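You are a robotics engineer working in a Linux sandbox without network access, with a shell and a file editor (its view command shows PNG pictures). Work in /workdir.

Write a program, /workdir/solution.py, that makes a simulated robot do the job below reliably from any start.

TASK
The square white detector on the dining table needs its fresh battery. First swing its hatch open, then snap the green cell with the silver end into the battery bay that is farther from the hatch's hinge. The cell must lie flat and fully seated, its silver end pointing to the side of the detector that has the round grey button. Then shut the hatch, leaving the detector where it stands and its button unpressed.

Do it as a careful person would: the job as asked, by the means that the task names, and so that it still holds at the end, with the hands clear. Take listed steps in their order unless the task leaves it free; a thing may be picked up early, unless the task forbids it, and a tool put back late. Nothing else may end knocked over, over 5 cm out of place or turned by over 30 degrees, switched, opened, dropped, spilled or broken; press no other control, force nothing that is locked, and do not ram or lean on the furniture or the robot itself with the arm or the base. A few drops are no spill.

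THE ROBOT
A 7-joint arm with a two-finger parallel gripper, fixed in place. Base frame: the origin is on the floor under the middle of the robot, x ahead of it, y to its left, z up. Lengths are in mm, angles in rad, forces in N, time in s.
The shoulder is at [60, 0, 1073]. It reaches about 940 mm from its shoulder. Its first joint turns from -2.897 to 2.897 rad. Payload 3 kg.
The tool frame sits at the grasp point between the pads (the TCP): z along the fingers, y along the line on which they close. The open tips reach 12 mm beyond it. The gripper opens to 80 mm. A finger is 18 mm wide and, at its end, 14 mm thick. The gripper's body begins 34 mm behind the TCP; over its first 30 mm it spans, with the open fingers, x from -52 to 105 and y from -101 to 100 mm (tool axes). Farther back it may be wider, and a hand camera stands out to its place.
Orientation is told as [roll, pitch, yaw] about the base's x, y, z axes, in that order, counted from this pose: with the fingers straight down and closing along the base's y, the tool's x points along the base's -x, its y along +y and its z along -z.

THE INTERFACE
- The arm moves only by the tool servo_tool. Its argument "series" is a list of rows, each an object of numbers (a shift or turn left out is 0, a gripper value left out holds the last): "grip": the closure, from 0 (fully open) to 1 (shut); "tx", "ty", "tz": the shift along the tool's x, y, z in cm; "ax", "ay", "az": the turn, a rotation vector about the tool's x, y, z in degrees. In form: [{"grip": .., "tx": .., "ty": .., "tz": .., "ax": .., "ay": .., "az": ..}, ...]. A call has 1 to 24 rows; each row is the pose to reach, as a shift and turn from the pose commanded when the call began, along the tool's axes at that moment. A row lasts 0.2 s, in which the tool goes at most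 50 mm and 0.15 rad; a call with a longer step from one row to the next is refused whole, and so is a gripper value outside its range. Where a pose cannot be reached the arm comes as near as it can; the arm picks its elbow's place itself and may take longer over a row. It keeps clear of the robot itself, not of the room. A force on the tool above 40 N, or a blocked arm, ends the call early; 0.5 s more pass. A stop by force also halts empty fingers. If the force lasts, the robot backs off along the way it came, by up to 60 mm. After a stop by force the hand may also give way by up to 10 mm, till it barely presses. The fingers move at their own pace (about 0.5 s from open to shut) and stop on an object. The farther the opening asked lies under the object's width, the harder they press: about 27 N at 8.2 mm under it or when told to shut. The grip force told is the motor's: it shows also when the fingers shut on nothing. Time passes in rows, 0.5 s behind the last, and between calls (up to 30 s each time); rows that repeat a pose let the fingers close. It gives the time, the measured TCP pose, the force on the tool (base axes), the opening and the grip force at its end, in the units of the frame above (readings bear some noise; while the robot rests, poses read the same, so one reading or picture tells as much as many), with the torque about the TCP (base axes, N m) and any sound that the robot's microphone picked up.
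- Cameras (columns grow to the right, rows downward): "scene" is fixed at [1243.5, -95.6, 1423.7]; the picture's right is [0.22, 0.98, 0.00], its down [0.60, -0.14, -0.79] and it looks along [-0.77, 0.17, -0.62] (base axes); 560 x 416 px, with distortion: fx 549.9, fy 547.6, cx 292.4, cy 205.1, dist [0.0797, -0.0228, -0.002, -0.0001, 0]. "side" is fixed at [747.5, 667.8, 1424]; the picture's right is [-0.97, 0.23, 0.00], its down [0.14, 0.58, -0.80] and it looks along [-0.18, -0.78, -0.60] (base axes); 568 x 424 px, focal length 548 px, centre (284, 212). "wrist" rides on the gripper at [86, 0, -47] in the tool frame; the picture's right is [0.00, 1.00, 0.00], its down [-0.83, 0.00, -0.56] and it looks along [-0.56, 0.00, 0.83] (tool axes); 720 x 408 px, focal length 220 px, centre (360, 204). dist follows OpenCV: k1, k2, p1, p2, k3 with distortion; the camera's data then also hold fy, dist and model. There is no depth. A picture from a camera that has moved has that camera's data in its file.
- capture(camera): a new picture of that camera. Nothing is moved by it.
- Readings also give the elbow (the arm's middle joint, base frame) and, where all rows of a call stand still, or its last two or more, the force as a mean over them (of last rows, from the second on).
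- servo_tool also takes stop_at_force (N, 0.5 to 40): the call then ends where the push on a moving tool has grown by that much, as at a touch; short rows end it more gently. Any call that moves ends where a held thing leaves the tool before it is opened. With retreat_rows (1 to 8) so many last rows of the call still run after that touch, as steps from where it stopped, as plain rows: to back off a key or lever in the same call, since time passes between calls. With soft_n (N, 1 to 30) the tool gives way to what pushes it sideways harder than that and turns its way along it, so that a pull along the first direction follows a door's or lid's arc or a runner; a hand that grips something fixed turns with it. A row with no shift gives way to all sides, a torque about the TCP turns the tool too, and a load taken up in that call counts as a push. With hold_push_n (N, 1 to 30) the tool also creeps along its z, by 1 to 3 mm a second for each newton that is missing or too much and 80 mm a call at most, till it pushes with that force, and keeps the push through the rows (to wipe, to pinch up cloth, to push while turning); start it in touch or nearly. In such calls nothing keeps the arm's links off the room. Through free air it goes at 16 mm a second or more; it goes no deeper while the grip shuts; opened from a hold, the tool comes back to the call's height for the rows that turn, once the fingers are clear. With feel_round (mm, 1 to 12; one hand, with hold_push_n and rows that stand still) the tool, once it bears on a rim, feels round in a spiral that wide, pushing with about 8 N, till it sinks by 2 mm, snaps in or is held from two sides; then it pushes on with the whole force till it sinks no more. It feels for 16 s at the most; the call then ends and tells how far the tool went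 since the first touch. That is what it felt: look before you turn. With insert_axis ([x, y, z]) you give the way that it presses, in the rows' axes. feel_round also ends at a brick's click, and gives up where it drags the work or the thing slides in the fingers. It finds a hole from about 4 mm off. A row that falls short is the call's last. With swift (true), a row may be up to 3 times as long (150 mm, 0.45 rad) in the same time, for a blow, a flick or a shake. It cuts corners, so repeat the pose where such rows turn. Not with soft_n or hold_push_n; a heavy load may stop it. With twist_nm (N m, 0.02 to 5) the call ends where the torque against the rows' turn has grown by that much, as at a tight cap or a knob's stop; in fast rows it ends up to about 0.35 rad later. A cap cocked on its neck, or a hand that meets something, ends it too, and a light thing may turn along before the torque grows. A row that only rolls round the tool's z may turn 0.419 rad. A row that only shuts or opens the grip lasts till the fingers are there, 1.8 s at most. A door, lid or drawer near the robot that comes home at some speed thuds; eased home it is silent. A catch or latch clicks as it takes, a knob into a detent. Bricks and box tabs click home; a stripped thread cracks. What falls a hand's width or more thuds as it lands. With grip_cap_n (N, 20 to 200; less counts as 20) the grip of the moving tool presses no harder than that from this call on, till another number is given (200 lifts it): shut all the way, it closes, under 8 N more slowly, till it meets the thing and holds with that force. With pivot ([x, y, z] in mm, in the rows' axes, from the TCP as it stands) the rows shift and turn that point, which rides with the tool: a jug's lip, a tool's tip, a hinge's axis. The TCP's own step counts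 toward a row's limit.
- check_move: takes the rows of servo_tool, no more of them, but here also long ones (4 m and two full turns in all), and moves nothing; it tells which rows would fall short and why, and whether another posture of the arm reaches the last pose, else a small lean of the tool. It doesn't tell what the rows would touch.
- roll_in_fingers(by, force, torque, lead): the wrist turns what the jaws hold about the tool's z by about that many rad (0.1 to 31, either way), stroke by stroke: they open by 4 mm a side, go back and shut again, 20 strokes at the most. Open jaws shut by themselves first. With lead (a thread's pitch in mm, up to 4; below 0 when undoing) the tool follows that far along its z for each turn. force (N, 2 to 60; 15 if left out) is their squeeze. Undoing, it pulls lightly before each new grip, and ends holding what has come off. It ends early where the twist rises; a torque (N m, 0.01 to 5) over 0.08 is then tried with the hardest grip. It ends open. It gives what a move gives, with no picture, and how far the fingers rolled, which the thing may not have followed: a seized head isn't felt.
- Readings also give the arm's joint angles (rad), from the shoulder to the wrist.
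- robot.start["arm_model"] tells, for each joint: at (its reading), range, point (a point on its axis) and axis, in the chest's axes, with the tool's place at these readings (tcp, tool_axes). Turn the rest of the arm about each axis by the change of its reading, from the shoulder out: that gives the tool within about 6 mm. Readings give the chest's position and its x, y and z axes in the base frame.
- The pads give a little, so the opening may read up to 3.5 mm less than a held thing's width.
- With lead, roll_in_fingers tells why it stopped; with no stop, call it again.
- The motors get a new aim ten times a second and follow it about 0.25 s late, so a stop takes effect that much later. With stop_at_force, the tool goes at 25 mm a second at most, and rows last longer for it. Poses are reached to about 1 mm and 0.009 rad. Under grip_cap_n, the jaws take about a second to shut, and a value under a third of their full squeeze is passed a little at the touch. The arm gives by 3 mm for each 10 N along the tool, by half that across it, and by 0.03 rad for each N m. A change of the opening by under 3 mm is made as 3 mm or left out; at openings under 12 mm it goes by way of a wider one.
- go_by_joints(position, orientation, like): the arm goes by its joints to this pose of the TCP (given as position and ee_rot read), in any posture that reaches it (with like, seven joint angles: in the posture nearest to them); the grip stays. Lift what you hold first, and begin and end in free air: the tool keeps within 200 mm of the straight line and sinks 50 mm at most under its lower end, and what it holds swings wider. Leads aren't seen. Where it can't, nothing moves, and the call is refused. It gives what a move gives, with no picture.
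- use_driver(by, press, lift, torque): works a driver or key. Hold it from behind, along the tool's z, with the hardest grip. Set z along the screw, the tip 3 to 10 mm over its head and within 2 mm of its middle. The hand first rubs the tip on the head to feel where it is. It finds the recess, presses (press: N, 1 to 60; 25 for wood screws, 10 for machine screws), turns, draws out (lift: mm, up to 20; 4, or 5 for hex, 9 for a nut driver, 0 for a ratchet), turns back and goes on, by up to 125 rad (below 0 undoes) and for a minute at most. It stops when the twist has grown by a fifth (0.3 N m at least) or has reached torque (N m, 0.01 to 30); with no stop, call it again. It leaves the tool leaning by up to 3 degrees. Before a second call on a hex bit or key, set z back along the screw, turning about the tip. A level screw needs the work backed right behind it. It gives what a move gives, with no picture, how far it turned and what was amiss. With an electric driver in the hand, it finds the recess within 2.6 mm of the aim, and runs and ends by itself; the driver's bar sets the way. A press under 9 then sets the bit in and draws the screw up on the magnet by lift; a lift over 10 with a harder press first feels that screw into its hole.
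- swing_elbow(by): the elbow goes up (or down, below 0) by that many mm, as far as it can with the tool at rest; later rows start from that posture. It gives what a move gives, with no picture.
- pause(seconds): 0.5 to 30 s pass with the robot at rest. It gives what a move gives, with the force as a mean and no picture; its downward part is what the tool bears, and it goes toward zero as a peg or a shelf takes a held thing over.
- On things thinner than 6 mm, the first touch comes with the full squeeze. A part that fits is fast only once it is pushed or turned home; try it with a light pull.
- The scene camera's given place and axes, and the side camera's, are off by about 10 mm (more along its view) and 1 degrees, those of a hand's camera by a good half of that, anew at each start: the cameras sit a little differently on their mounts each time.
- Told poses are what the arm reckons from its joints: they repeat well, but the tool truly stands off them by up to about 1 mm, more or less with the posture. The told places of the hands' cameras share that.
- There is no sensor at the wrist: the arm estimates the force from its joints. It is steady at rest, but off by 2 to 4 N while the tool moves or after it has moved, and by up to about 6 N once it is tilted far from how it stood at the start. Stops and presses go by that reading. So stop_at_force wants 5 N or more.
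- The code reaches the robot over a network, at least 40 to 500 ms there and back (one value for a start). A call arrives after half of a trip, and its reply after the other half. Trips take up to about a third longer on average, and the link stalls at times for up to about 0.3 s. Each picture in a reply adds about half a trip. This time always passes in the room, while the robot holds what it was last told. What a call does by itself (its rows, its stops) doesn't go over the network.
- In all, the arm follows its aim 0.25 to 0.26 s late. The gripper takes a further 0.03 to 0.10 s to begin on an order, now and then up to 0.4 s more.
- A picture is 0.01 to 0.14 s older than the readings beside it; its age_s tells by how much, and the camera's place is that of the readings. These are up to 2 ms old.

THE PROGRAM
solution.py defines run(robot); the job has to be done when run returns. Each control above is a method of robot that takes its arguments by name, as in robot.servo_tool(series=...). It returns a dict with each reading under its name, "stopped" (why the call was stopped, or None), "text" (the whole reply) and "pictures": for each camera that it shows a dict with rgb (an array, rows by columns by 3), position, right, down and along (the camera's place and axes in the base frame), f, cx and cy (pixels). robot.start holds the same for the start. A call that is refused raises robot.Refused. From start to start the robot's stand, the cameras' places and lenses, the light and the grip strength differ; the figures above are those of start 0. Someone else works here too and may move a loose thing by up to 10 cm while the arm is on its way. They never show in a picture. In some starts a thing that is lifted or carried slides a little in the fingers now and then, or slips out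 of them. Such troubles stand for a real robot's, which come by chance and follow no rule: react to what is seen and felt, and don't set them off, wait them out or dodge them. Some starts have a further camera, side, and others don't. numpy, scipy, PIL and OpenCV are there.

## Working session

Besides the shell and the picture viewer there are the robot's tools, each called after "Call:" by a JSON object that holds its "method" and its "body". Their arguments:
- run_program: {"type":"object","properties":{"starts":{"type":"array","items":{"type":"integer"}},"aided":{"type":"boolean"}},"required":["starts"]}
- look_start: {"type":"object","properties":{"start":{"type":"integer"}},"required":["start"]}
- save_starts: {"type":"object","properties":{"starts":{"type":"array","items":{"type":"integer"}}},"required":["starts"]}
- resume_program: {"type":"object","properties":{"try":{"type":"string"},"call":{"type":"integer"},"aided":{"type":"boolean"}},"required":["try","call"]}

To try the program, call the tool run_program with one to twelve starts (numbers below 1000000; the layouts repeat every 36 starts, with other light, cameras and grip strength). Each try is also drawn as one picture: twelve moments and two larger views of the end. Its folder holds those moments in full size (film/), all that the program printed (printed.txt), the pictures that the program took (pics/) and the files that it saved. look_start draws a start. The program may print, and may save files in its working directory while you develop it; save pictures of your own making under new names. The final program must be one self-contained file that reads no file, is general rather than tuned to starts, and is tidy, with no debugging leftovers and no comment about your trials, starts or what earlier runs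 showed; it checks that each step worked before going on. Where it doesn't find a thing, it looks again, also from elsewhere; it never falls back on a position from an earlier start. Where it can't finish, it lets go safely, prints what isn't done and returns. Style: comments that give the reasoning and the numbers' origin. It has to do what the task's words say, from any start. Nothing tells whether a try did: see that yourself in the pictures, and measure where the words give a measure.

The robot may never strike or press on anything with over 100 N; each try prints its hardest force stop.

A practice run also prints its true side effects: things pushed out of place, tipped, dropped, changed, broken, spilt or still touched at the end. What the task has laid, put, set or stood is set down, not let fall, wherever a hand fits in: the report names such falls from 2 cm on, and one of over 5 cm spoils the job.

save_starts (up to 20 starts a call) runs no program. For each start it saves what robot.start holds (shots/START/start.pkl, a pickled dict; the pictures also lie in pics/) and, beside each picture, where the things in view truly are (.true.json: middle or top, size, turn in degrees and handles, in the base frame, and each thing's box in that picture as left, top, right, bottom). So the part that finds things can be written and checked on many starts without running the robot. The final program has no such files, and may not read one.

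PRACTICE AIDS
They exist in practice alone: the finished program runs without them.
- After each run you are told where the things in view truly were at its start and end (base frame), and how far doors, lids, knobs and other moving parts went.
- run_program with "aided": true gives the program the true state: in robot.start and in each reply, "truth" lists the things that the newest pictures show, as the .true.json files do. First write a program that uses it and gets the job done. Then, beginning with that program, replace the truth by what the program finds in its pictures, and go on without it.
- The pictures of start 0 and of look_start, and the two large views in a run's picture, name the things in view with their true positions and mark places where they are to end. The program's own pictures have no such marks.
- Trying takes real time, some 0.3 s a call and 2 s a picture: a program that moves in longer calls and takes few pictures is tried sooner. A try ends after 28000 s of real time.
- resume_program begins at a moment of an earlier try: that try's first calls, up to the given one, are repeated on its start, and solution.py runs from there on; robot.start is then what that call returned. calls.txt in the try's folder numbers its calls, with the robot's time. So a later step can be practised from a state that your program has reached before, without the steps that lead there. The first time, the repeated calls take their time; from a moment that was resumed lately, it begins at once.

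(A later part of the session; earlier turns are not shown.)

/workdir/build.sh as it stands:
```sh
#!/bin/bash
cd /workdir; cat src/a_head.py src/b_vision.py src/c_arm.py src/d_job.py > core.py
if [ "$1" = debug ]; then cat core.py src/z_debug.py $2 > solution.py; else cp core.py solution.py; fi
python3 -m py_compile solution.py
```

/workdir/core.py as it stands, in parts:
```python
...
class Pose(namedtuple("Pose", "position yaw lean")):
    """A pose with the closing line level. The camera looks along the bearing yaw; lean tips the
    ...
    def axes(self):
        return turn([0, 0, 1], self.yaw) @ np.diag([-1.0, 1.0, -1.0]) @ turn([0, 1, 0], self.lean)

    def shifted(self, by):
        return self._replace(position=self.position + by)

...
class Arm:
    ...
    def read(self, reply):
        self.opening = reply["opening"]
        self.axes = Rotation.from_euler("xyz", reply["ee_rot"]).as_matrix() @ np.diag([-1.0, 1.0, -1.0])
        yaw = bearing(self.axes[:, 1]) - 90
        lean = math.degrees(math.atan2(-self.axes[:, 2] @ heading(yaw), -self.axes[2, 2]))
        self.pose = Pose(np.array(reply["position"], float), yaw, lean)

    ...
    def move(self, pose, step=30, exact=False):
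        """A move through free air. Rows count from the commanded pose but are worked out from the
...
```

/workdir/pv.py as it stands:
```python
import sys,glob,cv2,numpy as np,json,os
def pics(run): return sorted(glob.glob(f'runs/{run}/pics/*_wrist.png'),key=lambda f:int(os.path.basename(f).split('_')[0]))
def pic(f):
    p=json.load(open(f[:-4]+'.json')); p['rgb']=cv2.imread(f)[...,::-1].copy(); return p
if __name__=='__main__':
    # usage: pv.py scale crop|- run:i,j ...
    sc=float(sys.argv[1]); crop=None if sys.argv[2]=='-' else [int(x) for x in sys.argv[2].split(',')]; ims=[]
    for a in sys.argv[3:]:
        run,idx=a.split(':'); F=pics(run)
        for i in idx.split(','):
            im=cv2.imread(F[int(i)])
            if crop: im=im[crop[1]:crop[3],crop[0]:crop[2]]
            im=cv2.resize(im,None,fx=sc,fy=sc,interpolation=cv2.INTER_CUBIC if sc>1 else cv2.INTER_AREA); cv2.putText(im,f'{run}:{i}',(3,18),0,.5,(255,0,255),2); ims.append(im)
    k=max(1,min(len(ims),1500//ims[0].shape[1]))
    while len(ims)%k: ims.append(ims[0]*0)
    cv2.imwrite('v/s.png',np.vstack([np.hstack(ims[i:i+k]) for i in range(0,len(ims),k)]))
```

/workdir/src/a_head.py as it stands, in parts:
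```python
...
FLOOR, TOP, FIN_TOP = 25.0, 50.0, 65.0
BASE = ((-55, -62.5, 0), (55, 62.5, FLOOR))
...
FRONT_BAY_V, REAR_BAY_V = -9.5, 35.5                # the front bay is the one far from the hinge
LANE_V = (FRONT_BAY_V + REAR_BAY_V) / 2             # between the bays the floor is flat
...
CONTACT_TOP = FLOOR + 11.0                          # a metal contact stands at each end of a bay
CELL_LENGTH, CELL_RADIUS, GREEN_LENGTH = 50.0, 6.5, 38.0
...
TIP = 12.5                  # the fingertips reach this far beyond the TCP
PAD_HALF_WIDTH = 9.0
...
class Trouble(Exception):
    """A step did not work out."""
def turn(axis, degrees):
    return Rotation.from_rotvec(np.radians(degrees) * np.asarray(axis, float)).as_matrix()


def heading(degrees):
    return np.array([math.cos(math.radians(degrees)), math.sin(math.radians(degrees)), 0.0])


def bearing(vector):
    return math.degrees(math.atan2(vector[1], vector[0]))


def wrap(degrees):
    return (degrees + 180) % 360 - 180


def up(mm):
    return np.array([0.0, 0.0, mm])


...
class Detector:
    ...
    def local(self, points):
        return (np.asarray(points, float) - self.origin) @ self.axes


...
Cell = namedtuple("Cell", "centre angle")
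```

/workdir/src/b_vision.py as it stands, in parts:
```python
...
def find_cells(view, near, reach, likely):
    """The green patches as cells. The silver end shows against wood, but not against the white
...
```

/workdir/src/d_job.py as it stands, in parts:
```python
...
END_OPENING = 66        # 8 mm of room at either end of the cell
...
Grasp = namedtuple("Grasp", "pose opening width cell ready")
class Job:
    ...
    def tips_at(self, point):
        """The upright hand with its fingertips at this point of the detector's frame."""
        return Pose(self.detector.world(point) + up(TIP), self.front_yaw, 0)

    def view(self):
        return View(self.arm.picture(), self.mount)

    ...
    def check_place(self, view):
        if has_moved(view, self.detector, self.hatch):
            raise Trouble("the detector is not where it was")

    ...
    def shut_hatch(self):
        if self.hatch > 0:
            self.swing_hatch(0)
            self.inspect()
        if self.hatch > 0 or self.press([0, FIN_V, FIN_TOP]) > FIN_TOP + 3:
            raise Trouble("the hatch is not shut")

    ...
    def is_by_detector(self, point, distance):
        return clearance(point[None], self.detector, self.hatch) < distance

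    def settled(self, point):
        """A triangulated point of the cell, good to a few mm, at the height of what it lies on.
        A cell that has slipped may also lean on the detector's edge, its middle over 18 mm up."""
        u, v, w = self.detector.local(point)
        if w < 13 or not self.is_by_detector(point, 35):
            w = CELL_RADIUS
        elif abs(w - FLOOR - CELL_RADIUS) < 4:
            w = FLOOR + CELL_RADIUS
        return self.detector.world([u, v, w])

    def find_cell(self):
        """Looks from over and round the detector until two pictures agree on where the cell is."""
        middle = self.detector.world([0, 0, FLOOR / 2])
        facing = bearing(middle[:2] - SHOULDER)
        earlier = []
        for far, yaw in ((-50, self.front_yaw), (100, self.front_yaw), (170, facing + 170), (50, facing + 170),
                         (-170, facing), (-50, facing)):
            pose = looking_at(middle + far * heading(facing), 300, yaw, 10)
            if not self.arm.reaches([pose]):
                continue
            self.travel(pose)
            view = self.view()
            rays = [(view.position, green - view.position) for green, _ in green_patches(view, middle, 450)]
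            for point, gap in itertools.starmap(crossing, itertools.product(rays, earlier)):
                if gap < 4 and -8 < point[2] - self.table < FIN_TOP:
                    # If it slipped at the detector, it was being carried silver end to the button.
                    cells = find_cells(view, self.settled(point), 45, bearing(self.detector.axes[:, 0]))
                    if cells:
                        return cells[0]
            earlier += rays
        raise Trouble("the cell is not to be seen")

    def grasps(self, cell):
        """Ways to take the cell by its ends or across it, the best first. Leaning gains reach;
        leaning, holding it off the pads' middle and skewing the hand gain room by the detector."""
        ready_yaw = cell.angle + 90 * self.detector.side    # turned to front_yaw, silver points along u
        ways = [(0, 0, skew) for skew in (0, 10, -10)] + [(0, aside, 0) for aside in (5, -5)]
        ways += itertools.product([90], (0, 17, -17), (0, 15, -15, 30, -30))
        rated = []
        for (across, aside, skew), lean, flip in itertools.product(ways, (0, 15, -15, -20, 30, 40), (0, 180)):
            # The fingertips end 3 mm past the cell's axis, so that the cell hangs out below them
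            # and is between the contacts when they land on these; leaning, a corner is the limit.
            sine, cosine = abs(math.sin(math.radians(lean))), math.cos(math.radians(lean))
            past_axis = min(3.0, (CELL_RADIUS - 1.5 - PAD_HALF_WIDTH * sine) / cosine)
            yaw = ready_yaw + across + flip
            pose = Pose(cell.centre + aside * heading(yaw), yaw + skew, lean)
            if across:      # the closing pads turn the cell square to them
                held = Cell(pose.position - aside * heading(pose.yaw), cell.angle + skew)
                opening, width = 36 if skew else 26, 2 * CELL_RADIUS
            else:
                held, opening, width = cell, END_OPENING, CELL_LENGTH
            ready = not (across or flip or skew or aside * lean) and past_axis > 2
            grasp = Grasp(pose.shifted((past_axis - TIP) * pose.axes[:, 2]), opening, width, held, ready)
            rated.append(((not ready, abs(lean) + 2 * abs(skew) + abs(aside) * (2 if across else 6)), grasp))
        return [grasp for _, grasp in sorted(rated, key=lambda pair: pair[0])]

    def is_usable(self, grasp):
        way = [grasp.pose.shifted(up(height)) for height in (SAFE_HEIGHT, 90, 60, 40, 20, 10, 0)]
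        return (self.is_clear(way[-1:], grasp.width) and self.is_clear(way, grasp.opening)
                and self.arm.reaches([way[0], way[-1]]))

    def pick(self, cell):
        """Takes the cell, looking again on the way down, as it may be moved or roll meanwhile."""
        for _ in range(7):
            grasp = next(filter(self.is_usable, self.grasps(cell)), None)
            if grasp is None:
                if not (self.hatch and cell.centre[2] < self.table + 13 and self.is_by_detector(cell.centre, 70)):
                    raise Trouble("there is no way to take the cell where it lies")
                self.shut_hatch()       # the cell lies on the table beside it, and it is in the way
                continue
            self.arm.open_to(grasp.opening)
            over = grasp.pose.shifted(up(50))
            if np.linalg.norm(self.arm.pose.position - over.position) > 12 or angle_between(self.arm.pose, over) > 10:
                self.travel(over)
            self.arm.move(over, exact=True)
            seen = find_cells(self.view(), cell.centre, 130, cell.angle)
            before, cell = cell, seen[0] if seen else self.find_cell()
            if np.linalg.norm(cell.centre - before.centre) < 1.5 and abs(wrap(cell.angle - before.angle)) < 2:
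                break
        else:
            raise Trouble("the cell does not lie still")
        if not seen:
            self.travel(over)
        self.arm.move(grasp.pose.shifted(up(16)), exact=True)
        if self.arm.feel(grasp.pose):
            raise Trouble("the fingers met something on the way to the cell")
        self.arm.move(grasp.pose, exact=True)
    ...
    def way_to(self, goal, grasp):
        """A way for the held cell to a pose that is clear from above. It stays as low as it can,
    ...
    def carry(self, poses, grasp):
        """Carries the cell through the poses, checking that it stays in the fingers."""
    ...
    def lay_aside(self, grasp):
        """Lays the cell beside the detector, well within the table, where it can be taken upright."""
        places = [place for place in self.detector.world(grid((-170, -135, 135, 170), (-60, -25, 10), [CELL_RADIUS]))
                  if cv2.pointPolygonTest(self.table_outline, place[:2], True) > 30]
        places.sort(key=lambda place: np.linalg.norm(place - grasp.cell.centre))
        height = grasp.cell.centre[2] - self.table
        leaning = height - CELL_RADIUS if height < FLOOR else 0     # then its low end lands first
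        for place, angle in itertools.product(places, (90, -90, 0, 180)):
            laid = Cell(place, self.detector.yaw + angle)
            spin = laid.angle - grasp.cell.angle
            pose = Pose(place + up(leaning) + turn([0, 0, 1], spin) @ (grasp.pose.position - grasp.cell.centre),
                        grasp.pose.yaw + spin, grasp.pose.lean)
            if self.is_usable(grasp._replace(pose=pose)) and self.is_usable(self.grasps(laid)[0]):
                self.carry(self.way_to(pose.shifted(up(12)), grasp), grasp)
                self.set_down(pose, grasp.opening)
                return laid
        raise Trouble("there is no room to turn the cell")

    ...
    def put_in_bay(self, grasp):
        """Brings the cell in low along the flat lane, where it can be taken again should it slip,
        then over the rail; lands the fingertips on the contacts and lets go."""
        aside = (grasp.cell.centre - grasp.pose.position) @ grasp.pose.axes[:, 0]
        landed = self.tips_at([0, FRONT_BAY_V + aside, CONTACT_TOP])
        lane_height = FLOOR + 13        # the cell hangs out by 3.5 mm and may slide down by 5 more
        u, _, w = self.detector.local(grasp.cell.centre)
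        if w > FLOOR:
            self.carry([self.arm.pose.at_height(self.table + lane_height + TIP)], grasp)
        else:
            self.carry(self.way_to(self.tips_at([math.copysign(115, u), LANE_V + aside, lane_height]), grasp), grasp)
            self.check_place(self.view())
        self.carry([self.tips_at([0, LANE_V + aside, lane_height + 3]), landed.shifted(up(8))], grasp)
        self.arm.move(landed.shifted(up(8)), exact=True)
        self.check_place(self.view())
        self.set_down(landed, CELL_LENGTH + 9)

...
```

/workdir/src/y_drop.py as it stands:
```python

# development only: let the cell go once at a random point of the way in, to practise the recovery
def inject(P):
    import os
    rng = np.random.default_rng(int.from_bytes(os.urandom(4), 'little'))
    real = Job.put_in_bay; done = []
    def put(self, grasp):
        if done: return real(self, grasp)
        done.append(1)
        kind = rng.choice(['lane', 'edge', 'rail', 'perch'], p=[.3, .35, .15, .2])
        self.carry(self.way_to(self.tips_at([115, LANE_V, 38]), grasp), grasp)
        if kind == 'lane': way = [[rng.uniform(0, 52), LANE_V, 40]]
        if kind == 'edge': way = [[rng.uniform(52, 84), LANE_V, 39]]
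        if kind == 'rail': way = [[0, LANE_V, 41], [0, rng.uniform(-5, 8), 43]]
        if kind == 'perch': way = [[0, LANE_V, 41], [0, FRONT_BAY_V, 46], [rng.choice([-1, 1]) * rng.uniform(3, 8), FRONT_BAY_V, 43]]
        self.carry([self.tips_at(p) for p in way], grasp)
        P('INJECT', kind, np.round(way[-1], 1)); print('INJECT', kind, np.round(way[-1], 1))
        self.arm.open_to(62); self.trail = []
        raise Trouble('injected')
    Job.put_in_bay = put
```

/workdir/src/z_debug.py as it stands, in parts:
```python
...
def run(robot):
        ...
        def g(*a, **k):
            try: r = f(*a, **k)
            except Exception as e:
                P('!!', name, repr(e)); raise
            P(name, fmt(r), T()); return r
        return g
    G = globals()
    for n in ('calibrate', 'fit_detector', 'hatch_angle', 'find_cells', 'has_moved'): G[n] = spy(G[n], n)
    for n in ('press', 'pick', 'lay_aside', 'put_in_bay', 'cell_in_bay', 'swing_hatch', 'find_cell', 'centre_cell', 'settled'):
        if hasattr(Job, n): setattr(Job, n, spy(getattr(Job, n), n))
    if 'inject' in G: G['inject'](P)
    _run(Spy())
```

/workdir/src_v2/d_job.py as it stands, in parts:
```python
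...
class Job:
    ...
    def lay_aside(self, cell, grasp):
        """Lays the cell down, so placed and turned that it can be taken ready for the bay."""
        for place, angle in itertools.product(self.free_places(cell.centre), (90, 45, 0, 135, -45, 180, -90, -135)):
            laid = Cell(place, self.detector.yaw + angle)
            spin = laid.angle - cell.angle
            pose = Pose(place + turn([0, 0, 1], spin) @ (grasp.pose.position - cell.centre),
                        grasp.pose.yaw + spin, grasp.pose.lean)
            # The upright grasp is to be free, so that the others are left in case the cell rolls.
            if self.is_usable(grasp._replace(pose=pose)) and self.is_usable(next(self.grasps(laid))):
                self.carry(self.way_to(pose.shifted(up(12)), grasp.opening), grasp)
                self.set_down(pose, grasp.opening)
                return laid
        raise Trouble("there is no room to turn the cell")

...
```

Call:
{"method": "run_program", "body": {"starts": [0,1,2,3,6,8,12,13], "aided": true}}

```text
start 0: the program ran to its end; ended at 216 s after 151 calls; force stops 0; side effects: none; picture: runs/012_start0/film.png
truly, at the start (base frame, mm): detector hatch middle [670.0, 222.0, 814.0], turned to -0.0 degrees (shut 0.0, open 110.0); rechargeable cell middle [830.0, 150.0, 777.0], turned 90.0 degrees; detector front bay top [670.0, 198.0, 795.0], turned 0.0 degrees
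truly, at the end (base frame, mm): detector hatch middle [671.0, 222.0, 814.0], turned to -0.0 degrees (shut 0.0, open 110.0); rechargeable cell middle [672.0, 198.0, 802.0], turned 0.0 degrees; detector front bay top [671.0, 198.0, 795.0], turned 0.0 degrees; detector test button middle [692.0, 162.0, 827.0], slid to -0.0 (shut 0.0, open 4.0); carbon monoxide detector middle [671.0, 207.0, 795.0], turned 0.0 degrees
truly, parts that move: detector hatch turns from 0 (shut) to 110 (open) degrees: -0 at the start, -0 to 110 on the way, -0 at the end; detector test button slides from 0 (shut) to 4 (open) mm: -0 at the start, -0 to -0 on the way, -0 at the end
INJECT lane [16.8 13.  40. ]
Trouble: injected.
Done: the cell is seated in the front bay and the hatch is shut.

start 1: the program ran to its end; ended at 224 s after 186 calls; force stops 0; side effects: none; picture: runs/012_start1/film.png
truly, at the start (base frame, mm): detector hatch middle [570.0, 222.0, 814.0], turned to -0.0 degrees (shut 0.0, open 110.0); rechargeable cell middle [730.0, 150.0, 777.0], turned 90.0 degrees; detector front bay top [570.0, 198.0, 795.0], turned 0.0 degrees; detector test button middle [590.0, 162.0, 827.0], slid to -0.0 (shut 0.0, open 4.0); carbon monoxide detector middle [570.0, 207.0, 795.0], turned 0.0 degrees
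truly, at the end (base frame, mm): detector hatch middle [574.0, 220.0, 814.0], turned to -0.0 degrees (shut 0.0, open 110.0); rechargeable cell middle [573.0, 194.0, 802.0], turned -1.0 degrees; detector front bay top [574.0, 195.0, 795.0], turned -2.0 degrees; detector test button middle [592.0, 159.0, 827.0], slid to -0.0 (shut 0.0, open 4.0); carbon monoxide detector middle [574.0, 205.0, 795.0], turned -2.0 degrees
truly, parts that move: detector hatch turns from 0 (shut) to 110 (open) degrees: -0 at the start, -0 to 110 on the way, -0 at the end; detector test button slides from 0 (shut) to 4 (open) mm: -0 at the start, -0 to -0 on the way, -0 at the end
INJECT edge [80. 13. 39.]
Trouble: injected.
Done: the cell is seated in the front bay and the hatch is shut.

start 2: the program ran to its end; ended at 545 s after 452 calls; force stops 0; side effects: none; picture: runs/012_start2/film.png
truly, at the start (base frame, mm): detector hatch middle [620.0, 172.0, 814.0], turned to -0.0 degrees (shut 0.0, open 110.0); rechargeable cell middle [780.0, 100.0, 777.0], turned 90.0 degrees; detector front bay top [620.0, 148.0, 795.0], turned 0.0 degrees; detector test button middle [640.0, 112.0, 827.0], slid to -0.0 (shut 0.0, open 4.0); carbon monoxide detector middle [620.0, 157.0, 795.0], turned 0.0 degrees
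truly, at the end (base frame, mm): detector hatch middle [619.0, 252.0, 836.0], turned to 110.0 degrees (shut 0.0, open 110.0); rechargeable cell middle [692.0, 174.0, 790.0], turned -9.0 degrees; detector front bay top [618.0, 148.0, 795.0], turned 0.0 degrees; detector test button middle [638.0, 112.0, 827.0], slid to -0.0 (shut 0.0, open 4.0); carbon monoxide detector middle [618.0, 157.0, 795.0], turned 0.0 degrees; woven place mat middle [1065.0, 266.0, 771.0], its own corners [[1321.0, 192.0, 772.0], [1054.0, 519.0, 772.0], [818.0, 340.0, 772.0], [1085.0, 13.0, 772.0]], 100% lying open; guide booklet middle [1059.0, 357.0, 830.0], turned 136.0 degrees; guide booklet middle [1081.0, 356.0, 834.0], turned 120.0 degrees; serving tray middle [1115.0, 292.0, 800.0], turned 134.0 degrees
truly, parts that move: detector hatch turns from 0 (shut) to 110 (open) degrees: -0 at the start, -0 to 110 on the way, 110 at the end; detector test button slides from 0 (shut) to 4 (open) mm: -0 at the start, -0 to -0 on the way, -0 at the end
INJECT edge [75.5 13.  39. ]
Trouble: injected.
Trouble: the fingers missed the cell.
Trouble: the fingers missed the cell.
Trouble: the fingers missed the cell.
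Trouble: the fingers missed the cell.
Trouble: the fingers missed the cell.
Trouble: the fingers missed the cell.
Trouble: the fingers missed the cell.
Not done: seating the cell, shutting the hatch.

start 3: the program ran to its end; ended at 223 s after 128 calls; force stops 0; side effects: none; picture: runs/012_start3/film.png
truly, at the start (base frame, mm): detector hatch middle [620.0, 223.0, 814.0], turned to -0.0 degrees (shut 0.0, open 110.0); rechargeable cell middle [780.0, 150.0, 777.0], turned 90.0 degrees; detector front bay top [620.0, 198.0, 795.0], turned 0.0 degrees; detector test button middle [640.0, 162.0, 827.0], slid to -0.0 (shut 0.0, open 4.0); carbon monoxide detector middle [620.0, 208.0, 795.0], turned 0.0 degrees
truly, at the end (base frame, mm): detector hatch middle [619.0, 221.0, 814.0], turned to -0.0 degrees (shut 0.0, open 110.0); rechargeable cell middle [622.0, 198.0, 802.0], turned 3.0 degrees; detector front bay top [620.0, 196.0, 795.0], turned 3.0 degrees; detector test button middle [642.0, 161.0, 827.0], slid to -0.0 (shut 0.0, open 4.0); carbon monoxide detector middle [620.0, 206.0, 795.0], turned 3.0 degrees
truly, parts that move: detector hatch turns from 0 (shut) to 110 (open) degrees: -0 at the start, -0 to 110 on the way, -0 at the end; detector test button slides from 0 (shut) to 4 (open) mm: -0 at the start, -0 to -0 on the way, -0 at the end
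INJECT rail [ 0.  -0.7 43. ]
Trouble: injected.
Done: the cell is seated in the front bay and the hatch is shut.

start 6: the program ran to its end; ended at 250 s after 197 calls; force stops 0; side effects: none; picture: runs/012_start6/film.png
truly, at the start (base frame, mm): detector hatch middle [620.0, 172.0, 814.0], turned to -0.0 degrees (shut 0.0, open 110.0); rechargeable cell middle [780.0, 100.0, 777.0], turned 90.0 degrees; detector front bay top [620.0, 148.0, 795.0], turned 0.0 degrees; gas cylinder middle [560.0, 680.0, 907.0], turned 0.0 degrees
truly, at the end (base frame, mm): detector hatch middle [624.0, 174.0, 814.0], turned to -0.0 degrees (shut 0.0, open 110.0); rechargeable cell middle [622.0, 148.0, 802.0], turned -2.0 degrees; detector front bay top [623.0, 150.0, 795.0], turned -1.0 degrees; detector test button middle [643.0, 113.0, 827.0], slid to -0.0 (shut 0.0, open 4.0); carbon monoxide detector middle [624.0, 159.0, 795.0], turned -1.0 degrees
truly, parts that move: detector hatch turns from 0 (shut) to 110 (open) degrees: -0 at the start, -0 to 110 on the way, -0 at the end; detector test button slides from 0 (shut) to 4 (open) mm: -0 at the start, -0 to -0 on the way, -0 at the end
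INJECT lane [48.8 13.  40. ]
Trouble: injected.
Done: the cell is seated in the front bay and the hatch is shut.

start 8: the program ran to its end; ended at 183 s after 161 calls; force stops 0; side effects: none; picture: runs/012_start8/film.png
truly, at the start (base frame, mm): detector hatch middle [670.0, 223.0, 814.0], turned to -0.0 degrees (shut 0.0, open 110.0); rechargeable cell middle [830.0, 150.0, 777.0], turned 90.0 degrees; detector front bay top [670.0, 198.0, 795.0], turned 0.0 degrees
truly, at the end (base frame, mm): detector hatch middle [670.0, 303.0, 836.0], turned to 110.0 degrees (shut 0.0, open 110.0); rechargeable cell middle [672.0, 223.0, 802.0], turned -1.0 degrees; detector front bay top [670.0, 198.0, 795.0], turned 0.0 degrees; detector test button middle [690.0, 162.0, 827.0], slid to -0.0 (shut 0.0, open 4.0); carbon monoxide detector middle [670.0, 208.0, 795.0], turned 0.0 degrees; guide booklet middle [1109.0, 407.0, 830.0], turned 136.0 degrees; guide booklet middle [1131.0, 407.0, 834.0], turned 120.0 degrees; woven place mat middle [1115.0, 317.0, 771.0], its own corners [[1371.0, 242.0, 772.0], [1104.0, 570.0, 772.0], [868.0, 390.0, 772.0], [1135.0, 63.0, 772.0]], 100% lying open
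truly, parts that move: detector hatch turns from 0 (shut) to 110 (open) degrees: -0 at the start, -0 to 110 on the way, 110 at the end; detector test button slides from 0 (shut) to 4 (open) mm: -0 at the start, -0 to -0 on the way, -0 at the end
INJECT rail [ 0.   3.8 43. ]
Trouble: injected.
Trouble: there is no way to take the cell where it lies.
Trouble: there is no way to take the cell where it lies.
Trouble: there is no way to take the cell where it lies.
Trouble: there is no way to take the cell where it lies.
Trouble: there is no way to take the cell where it lies.
Trouble: there is no way to take the cell where it lies.
Trouble: there is no way to take the cell where it lies.
Not done: seating the cell, shutting the hatch.

start 12: the program ran to its end; ended at 284 s after 211 calls; force stops 0; side effects: none; picture: runs/012_start12/film.png
truly, at the start (base frame, mm): detector hatch middle [670.0, 223.0, 814.0], turned to -0.0 degrees (shut 0.0, open 110.0); rechargeable cell middle [830.0, 150.0, 777.0], turned 90.0 degrees; detector front bay top [670.0, 198.0, 795.0], turned 0.0 degrees
truly, at the end (base frame, mm): detector hatch middle [672.0, 219.0, 814.0], turned to -0.0 degrees (shut 0.0, open 110.0); rechargeable cell middle [671.0, 193.0, 802.0], turned -1.0 degrees; detector front bay top [671.0, 195.0, 795.0], turned -1.0 degrees; detector test button middle [690.0, 158.0, 827.0], slid to -0.0 (shut 0.0, open 4.0); carbon monoxide detector middle [671.0, 204.0, 795.0], turned -1.0 degrees
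truly, parts that move: detector hatch turns from 0 (shut) to 110 (open) degrees: -0 at the start, -0 to 110 on the way, -0 at the end; detector test button slides from 0 (shut) to 4 (open) mm: -0 at the start, -0 to -0 on the way, -0 at the end
INJECT edge [67.7 13.  39. ]
Trouble: injected.
Done: the cell is seated in the front bay and the hatch is shut.

start 13: the program ran to its end; ended at 169 s after 114 calls; force stops 0; side effects: none; picture: runs/012_start13/film.png
truly, at the start (base frame, mm): detector hatch middle [570.0, 223.0, 814.0], turned to -0.0 degrees (shut 0.0, open 110.0); rechargeable cell middle [730.0, 150.0, 777.0], turned 90.0 degrees; detector front bay top [570.0, 198.0, 795.0], turned 0.0 degrees
truly, at the end (base frame, mm): detector hatch middle [571.0, 223.0, 814.0], turned to -0.0 degrees (shut 0.0, open 110.0); rechargeable cell middle [572.0, 200.0, 802.0], turned -2.0 degrees; detector front bay top [571.0, 199.0, 795.0], turned 0.0 degrees; detector test button middle [591.0, 163.0, 827.0], slid to -0.0 (shut 0.0, open 4.0); carbon monoxide detector middle [571.0, 208.0, 795.0], turned 0.0 degrees
truly, parts that move: detector hatch turns from 0 (shut) to 110 (open) degrees: -0 at the start, -0 to 110 on the way, -0 at the end; detector test button slides from 0 (shut) to 4 (open) mm: -0 at the start, -0 to -0 on the way, -0 at the end
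INJECT perch [ 3.6 -9.5 43. ]
Trouble: injected.
Done: the cell is seated in the front bay and the hatch is shut.
```

```bash
cd /workdir && for r in 0 1 2 3 6 8 12 13; do echo "== $r"; sed -n '/INJECT/,$p' runs/012_start$r/log.txt | grep -E "^(find_cell|settled|pick|lay_aside|put_in_bay|!!|centre|press)" | sed 's/ hatch.*//; s/stopped in.*/LEFT/' | cut -c1-150 | head -$([ $r = 2 ] && echo 16 || echo 9); done; sed -n '/INJECT/,$p' runs/012_start2/log.txt | grep -B4 -m2 "missed" | cut -c1-130; ls runs/012_start2/pics/*wrist.png | wc -l; python3 pv.py 1 120,0,600,330 012_start2:19,20,21,22,23,24 012_start8:19,20,21
```

```text
== 0
settled [682.39, 220.16, 805.933] | cell ([688.0, 220.0, 802.0], 1.0, 0)
find_cells [Cell([688.3 220.7 805.9], 1.3)] | cell ([688.0, 220.0, 802.0], 1.0, 0)
find_cell Cell([688.3 220.7 805.9], 1.3) | cell ([688.0, 220.0, 802.0], 1.0, 0)
find_cells [Cell([688.6 218.2 805.9], -0.3)] | cell ([688.0, 220.0, 802.0], 1.0, 0)
find_cells [Cell([688.6 218.6 805.9], -0.5)] | cell ([688.0, 220.0, 802.0], 1.0, 0)
pick Grasp([688.6 218.2 815.4], 90, 0, 50.0, True) | cell ([688.0, 220.0, 802.0], 1.0, 0)
put_in_bay None | cell ([672.0, 201.0, 813.0], 0.0, 0)
press 37.65 | cell ([672.0, 200.0, 802.0], 0.0, 13)
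press 64.95 | cell ([671.0, 198.0, 802.0], 0.0, 0)
== 1
settled [646.853, 229.572, 777.297] | cell ([653.0, 230.0, 777.0], -2.0, 135)
find_cells [Cell([651.9 230.9 777.3], -2.6)] | cell ([653.0, 230.0, 777.0], -2.0, 135)
find_cell Cell([651.9 230.9 777.3], -2.6) | cell ([653.0, 230.0, 777.0], -2.0, 135)
find_cells [Cell([654.3 229.9 777.3], -2.5)] | cell ([653.0, 230.0, 777.0], -2.0, 135)
find_cells [Cell([653.8 230.2 777.3], -2.4)] | cell ([653.0, 230.0, 777.0], -2.0, 135)
pick Grasp([660.3 229.7 787.6], 357, 30, 13.0, False) | cell ([653.0, 230.0, 777.0], -2.0, 135)
lay_aside Cell([742.3 207.6 777.3], -92.4) | cell ([653.0, 230.0, 777.0], -2.0, 135)
find_cells [Cell([743.5 209.1 777.3], -93.9)] | cell ([743.0, 209.0, 777.0], -93.0, 135)
find_cells [Cell([743.3 208.9 777.3], -93.3)] | cell ([743.0, 209.0, 777.0], -93.0, 135)
== 2
settled [687.357, 174.35, 795.415] | cell ([692.0, 174.0, 790.0], -9.0, 57)
find_cells [Cell([693.4 174.  795.4], -4.0)] | cell ([692.0, 174.0, 790.0], -9.0, 57)
find_cell Cell([693.4 174.  795.4], -4.0) | cell ([692.0, 174.0, 790.0], -9.0, 57)
find_cells [] | cell ([692.0, 174.0, 790.0], -9.0, 57)
settled [686.915, 174.765, 794.155] | cell ([692.0, 174.0, 790.0], -9.0, 57)
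find_cells [Cell([692.8 173.2 794.2], -12.6)] | cell ([692.0, 174.0, 790.0], -9.0, 57)
find_cell Cell([692.8 173.2 794.2], -12.6) | cell ([692.0, 174.0, 790.0], -9.0, 57)
find_cells [] | cell ([692.0, 174.0, 790.0], -9.0, 57)
settled [686.93, 174.289, 794.369] | cell ([692.0, 174.0, 790.0], -9.0, 57)
find_cells [Cell([692.9 173.9 794.4], -4.0)] | cell ([692.0, 174.0, 790.0], -9.0, 57)
find_cell Cell([692.9 173.9 794.4], -4.0) | cell ([692.0, 174.0, 790.0], -9.0, 57)
find_cells [] | cell ([692.0, 174.0, 790.0], -9.0, 57)
settled [687.062, 174.202, 795.383] | cell ([692.0, 174.0, 790.0], -9.0, 57)
find_cells [Cell([693.  173.8 795.4], -3.5)] | cell ([692.0, 174.0, 790.0], -9.0, 57)
find_cell Cell([693.  173.8 795.4], -3.5) | cell ([692.0, 174.0, 790.0], -9.0, 57)
!! pick Trouble('the fingers missed the cell')
== 3
press 38.01 | cell ([620.0, 198.0, 802.0], 0.0, 90)
press 65.91 | cell ([620.0, 197.0, 802.0], 3.0, 90)
== 6
settled [664.249, 164.655, 801.882] | cell ([671.0, 164.0, 802.0], -9.0, 45)
find_cells [Cell([669.2 164.5 801.9], -7.8)] | cell ([671.0, 164.0, 802.0], -9.0, 45)
find_cell Cell([669.2 164.5 801.9], -7.8) | cell ([671.0, 164.0, 802.0], -9.0, 45)
find_cells [Cell([670.8 164.2 801.9], -7.3)] | cell ([671.0, 164.0, 802.0], -9.0, 45)
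find_cells [Cell([671.  164.2 801.9], -7.6)] | cell ([671.0, 164.0, 802.0], -9.0, 45)
pick Grasp([693.6 161.3 812.2], 353, 30, 13.0, False) | cell ([671.0, 164.0, 802.0], -9.0, 45)
lay_aside Cell([792.5 162.6 776.9], -91.7) | cell ([671.0, 164.0, 802.0], -9.0, 45)
find_cells [Cell([794.1 163.1 776.9], -92.7)] | cell ([793.0, 163.0, 777.0], -92.0, 45)
find_cells [Cell([794.4 163.2 776.9], -93.2)] | cell ([793.0, 163.0, 777.0], -92.0, 45)
== 8
settled [665.989, 223.759, 801.814] | cell ([672.0, 223.0, 802.0], -1.0, 135)
find_cells [Cell([670.9 224.5 801.8], -1.1)] | cell ([672.0, 223.0, 802.0], -1.0, 135)
find_cell Cell([670.9 224.5 801.8], -1.1) | cell ([672.0, 223.0, 802.0], -1.0, 135)
!! pick Trouble('there is no way to take the cell where it lies')
settled [666.115, 223.51, 801.814] | cell ([672.0, 223.0, 802.0], -1.0, 135)
find_cells [Cell([670.5 224.1 801.8], -1.2)] | cell ([672.0, 223.0, 802.0], -1.0, 135)
find_cell Cell([670.5 224.1 801.8], -1.2) | cell ([672.0, 223.0, 802.0], -1.0, 135)
!! pick Trouble('there is no way to take the cell where it lies')
settled [665.863, 223.449, 801.814] | cell ([672.0, 223.0, 802.0], -1.0, 135)
== 12
settled [752.142, 239.88, 776.414] | cell ([758.0, 239.0, 777.0], -10.0, 180)
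find_cells [Cell([757.7 239.5 776.4], -9.8)] | cell ([758.0, 239.0, 777.0], -10.0, 180)
find_cell Cell([757.7 239.5 776.4], -9.8) | cell ([758.0, 239.0, 777.0], -10.0, 180)
find_cells [Cell([749.2 240.6 776.4], -9.7)] | cell ([758.0, 239.0, 777.0], -10.0, 180)
find_cells [Cell([759.8 238.7 776.4], -9.7)] | cell ([758.0, 239.0, 777.0], -10.0, 180)
find_cells [Cell([759.2 238.6 776.4], -9.8)] | cell ([758.0, 239.0, 777.0], -10.0, 180)
pick Grasp([776.5 235.8 785.9], 365, 0, 13.0, False) | cell ([758.0, 239.0, 777.0], -10.0, 180)
lay_aside Cell([838.6 175.5 776.4], 88.3) | cell ([758.0, 239.0, 777.0], -10.0, 180)
find_cells [Cell([839.2 174.2 776.4], 88.4)] | cell ([758.0, 239.0, 777.0], -10.0, 180)
== 13
press 37.30 | cell ([572.0, 198.0, 802.0], -2.0, 0)
press 64.70 | cell ([571.0, 199.0, 802.0], -2.0, 0)
       115 189.0 6 [712.5, 172.4, 803.8] [-0.002, -0.26, 2.807] F [0.9, 1.4, -0.3] op 36.5  
       116 190.2 2 [712.3, 171.1, 803.9] [-0.002, -0.269, 2.815] F [1.5, 0.7, 0.0] op 36.5  
       117 191.4 2 [712.6, 172.4, 803.8] [0.007, -0.258, 2.814] F [2.1, 0.7, -0.2] op 36.5  
       118 192.8 2 [712.6, 172.3, 803.8] [0.007, -0.26, 2.814] F [2.1, 0.7, 0.0] op 0.0  
!! pick Trouble('the fingers missed the cell')
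--
       149 242.4 2 [713.2, 172.2, 821.5] [0.008, -0.344, 3.07] F [2.7, -0.4, -0.9] op 25.9  
       150 244.2 5 [714.3, 173.0, 805.5] [-0.004, -0.351, 3.074] F [2.0, -0.9, -0.9] op 25.9  
       151 245.4 2 [714.0, 172.1, 805.8] [-0.004, -0.351, 3.074] F [2.5, -0.4, -0.7] op 25.9  
       152 246.8 2 [713.9, 172.2, 805.7] [-0.004, -0.351, 3.082] F [2.1, -0.2, -0.9] op 0.0  
!! pick Trouble('the fingers missed the cell')
96
```

View /workdir/v/s.png

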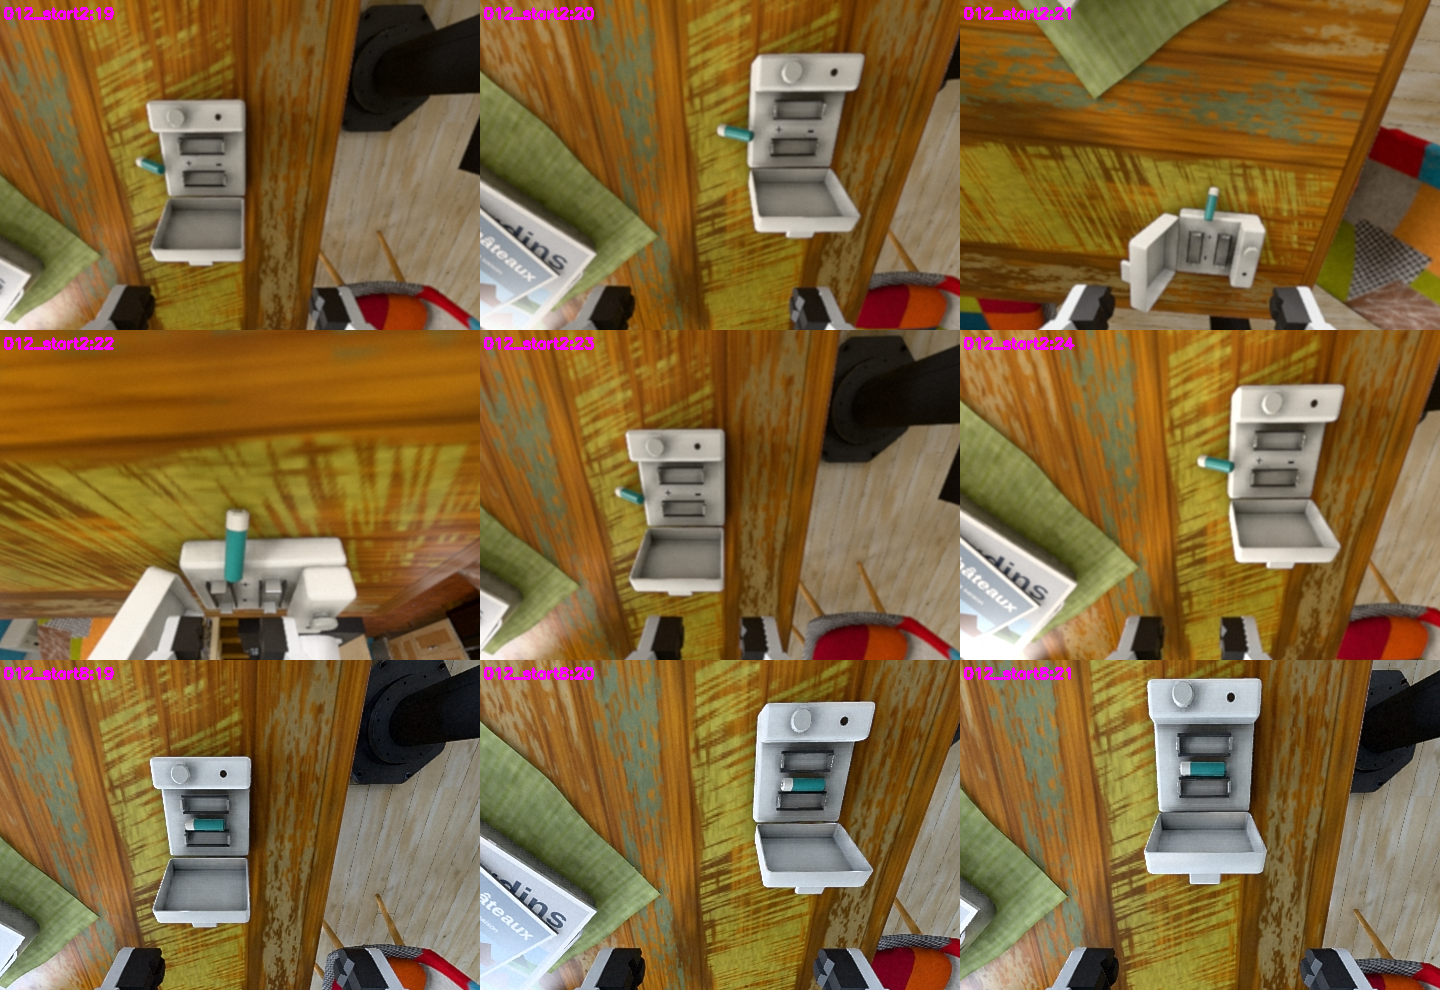

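```bash
cd /workdir && cat > ed.py <<'E'
class F:
    def __init__(s,p): s.p=p; s.s=open(p).read()
    def __enter__(s): return s
    def __exit__(s,t,*a):
        if t is None: open(s.p,'w').write(s.s)
    def rep(s,a,b):
        assert s.s.count(a)==1,(s.s.count(a),a)
        s.s=s.s.replace(a,b)
    def between(s,a,b,new):
        i=s.s.index(a); j=s.s.index(b,i) if b else len(s.s); s.s=s.s[:i]+new+s.s[j:]
E
python3 - <<'E'
from ed import F
with F('src/d_job.py') as f:
    f.between("    def settled(","    def find_cell(",'''    def is_inside(self, point):
        """Whether a cell with its middle here lies on the detector's floor."""
        u, _, w = self.detector.local(point)
        return abs(u) < BASE[1][0] and w > FLOOR

    def level(self, point):
        """The point at the height of a cell that lies flat there."""
        return np.r_[point[:2], self.table + CELL_RADIUS + FLOOR * self.is_inside(point)]

    def is_leaning(self, point):
        """A cell that has slipped may lean on the detector's edge, with its middle 18 mm up or more."""
        return point[2] - self.table > 13 and self.is_by_detector(point, 35) and not self.is_inside(point)

''')
    f.rep('''                    # If it slipped at the detector, it was being carried silver end to the button.
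                    cells = find_cells(view, self.settled(point), 45, bearing(self.detector.axes[:, 0]))
''','''                    # The rays give the height to a few mm, what the cell lies on gives it exactly.
                    point = point if self.is_leaning(point) else self.level(point)
                    # If it slipped at the detector, it was being carried silver end to the button.
                    cells = find_cells(view, point, 45, bearing(self.detector.axes[:, 0]))
''')
    f.between("    def grasps(","    def is_usable(",'''    def grasps(self, cell):
        """Ways to take the cell by its ends or across it, the best first. Leaning gains reach.
        Leaning, gripping high or off the middle and skewing the hand gain room by the detector."""
        cell = cell._replace(centre=self.level(cell.centre))    # a leaning cell is taken by its low part
        ready_yaw = cell.angle + 90 * self.detector.side        # turned to front_yaw, silver points along u
        by_ends = [(0, 0, 0, 0), (0, 0, 0, 3.5), (0, 5, 0, 0), (0, -5, 0, 0), (0, 0, 10, 0), (0, 0, -10, 0)]
        ways = by_ends + list(itertools.product([90], (0, 17, -17), (0, 15, -15, 30, -30), [0]))
        rated = []
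        for (across, aside, skew, high), lean, flip in itertools.product(ways, (0, 15, -15, -20, 30, 40), (0, 180)):
            # The fingertips end 3 mm past the cell's axis, so that the cell hangs out below them
            # and is between the contacts when they land on these; leaning, a corner is the limit.
            sine, cosine = abs(math.sin(math.radians(lean))), math.cos(math.radians(lean))
            past_axis = min(3.0, (CELL_RADIUS - 1.5 - PAD_HALF_WIDTH * sine) / cosine)
            yaw = ready_yaw + across + flip
            pose = Pose(cell.centre + aside * heading(yaw), yaw + skew, lean)
            if across:      # the closing pads turn the cell square to them
                held = Cell(pose.position - aside * heading(pose.yaw), cell.angle + skew)
                opening, width = 36 if skew else 26, 2 * CELL_RADIUS
            else:
                held, opening, width = cell, END_OPENING, CELL_LENGTH
            ready = not (across or flip or skew or aside) and past_axis > 2
            grasp = Grasp(pose.shifted((past_axis - high - TIP) * pose.axes[:, 2]), opening, width, held, ready)
            awkwardness = abs(lean) + 2 * abs(skew) + abs(aside) * (2 if across else 6) + 6 * high
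            rated.append(((not ready, awkwardness), grasp))
        return [grasp for _, grasp in sorted(rated, key=lambda pair: pair[0])]

''')
    f.rep('''                if not (self.hatch and cell.centre[2] < self.table + 13 and self.is_by_detector(cell.centre, 70)):
                    raise Trouble("there is no way to take the cell where it lies")
                self.shut_hatch()       # the cell lies on the table beside it, and it is in the way
''','''                on_table = not (self.is_inside(cell.centre) or self.is_leaning(cell.centre))
                if not (self.hatch and on_table and self.is_by_detector(cell.centre, 70)):
                    raise Trouble("there is no way to take the cell where it lies")
                self.shut_hatch()       # it is in the hand's way
''')
    f.rep('''            if np.linalg.norm(cell.centre - before.centre) < 1.5 and abs(wrap(cell.angle - before.angle)) < 2:
''','''            shift, spin = (1.5, 2) if grasp.width == CELL_LENGTH else (3, 10)     # across, the pads set it right
            if np.linalg.norm(cell.centre - before.centre) < shift and abs(wrap(cell.angle - before.angle)) < spin:
''')
    f.rep('''        height = grasp.cell.centre[2] - self.table
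        leaning = height - CELL_RADIUS if height < FLOOR else 0     # then its low end lands first
''','')
    f.rep("Pose(place + up(leaning) + turn(","Pose(place + turn(")
    f.between("        aside = (grasp.cell.centre","        self.arm.move(landed.shifted(up(8)), exact",'''        landed = self.tips_at([0, FRONT_BAY_V, CONTACT_TOP])
        height = FLOOR + 13     # the cell hangs out by 3.5 mm and may slide down by some 5 more
        if self.is_inside(grasp.cell.centre):
            self.carry([self.arm.pose.shifted(up(12))], grasp)
        else:
            side = math.copysign(1, self.detector.local(grasp.cell.centre)[0])
            self.carry(self.way_to(self.tips_at([side * 115, LANE_V, height]), grasp), grasp)
            self.check_place(self.view())
        self.carry([self.tips_at([0, LANE_V, height + 3]), landed.shifted(up(8))], grasp)
''')
with F('src/z_debug.py') as f: f.rep(", 'settled')",")")
with F('src/y_drop.py') as f:
    f.rep("p=[.3, .35, .15, .2]","p=[.15, .45, .2, .2]"); f.rep("rng.uniform(52, 84)","rng.uniform(54, 78)"); f.rep("rng.uniform(-5, 8)","rng.uniform(1, 6)"); f.rep("rng.uniform(3, 8)","rng.uniform(5, 12)")
    f.rep("[0, FRONT_BAY_V, 46], [rng.choice([-1, 1]) * rng.uniform(5, 12), FRONT_BAY_V, 43]","[0, FRONT_BAY_V, 46], [rng.choice([-1, 1]) * rng.uniform(5, 12), FRONT_BAY_V, 44]")
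E
./build.sh debug src/y_drop.py; cat > summ.sh <<'E'
#!/bin/bash
# summ.sh run-prefix [lines]
for d in $(ls -d runs/$1_start* | sort -V); do echo "== $d"; sed -n '/INJECT/,$p' $d/log.txt | grep -E "^(INJECT|find_cell |pick|lay_aside|put_in_bay|!!|centre|press|swing)" | sed 's/ hatch [-0-9N].*//; s/stopped in.*/LEFT/' | cut -c1-140 | head -${2:-8}; done
E
chmod +x summ.sh
```

```text
(no output)
```

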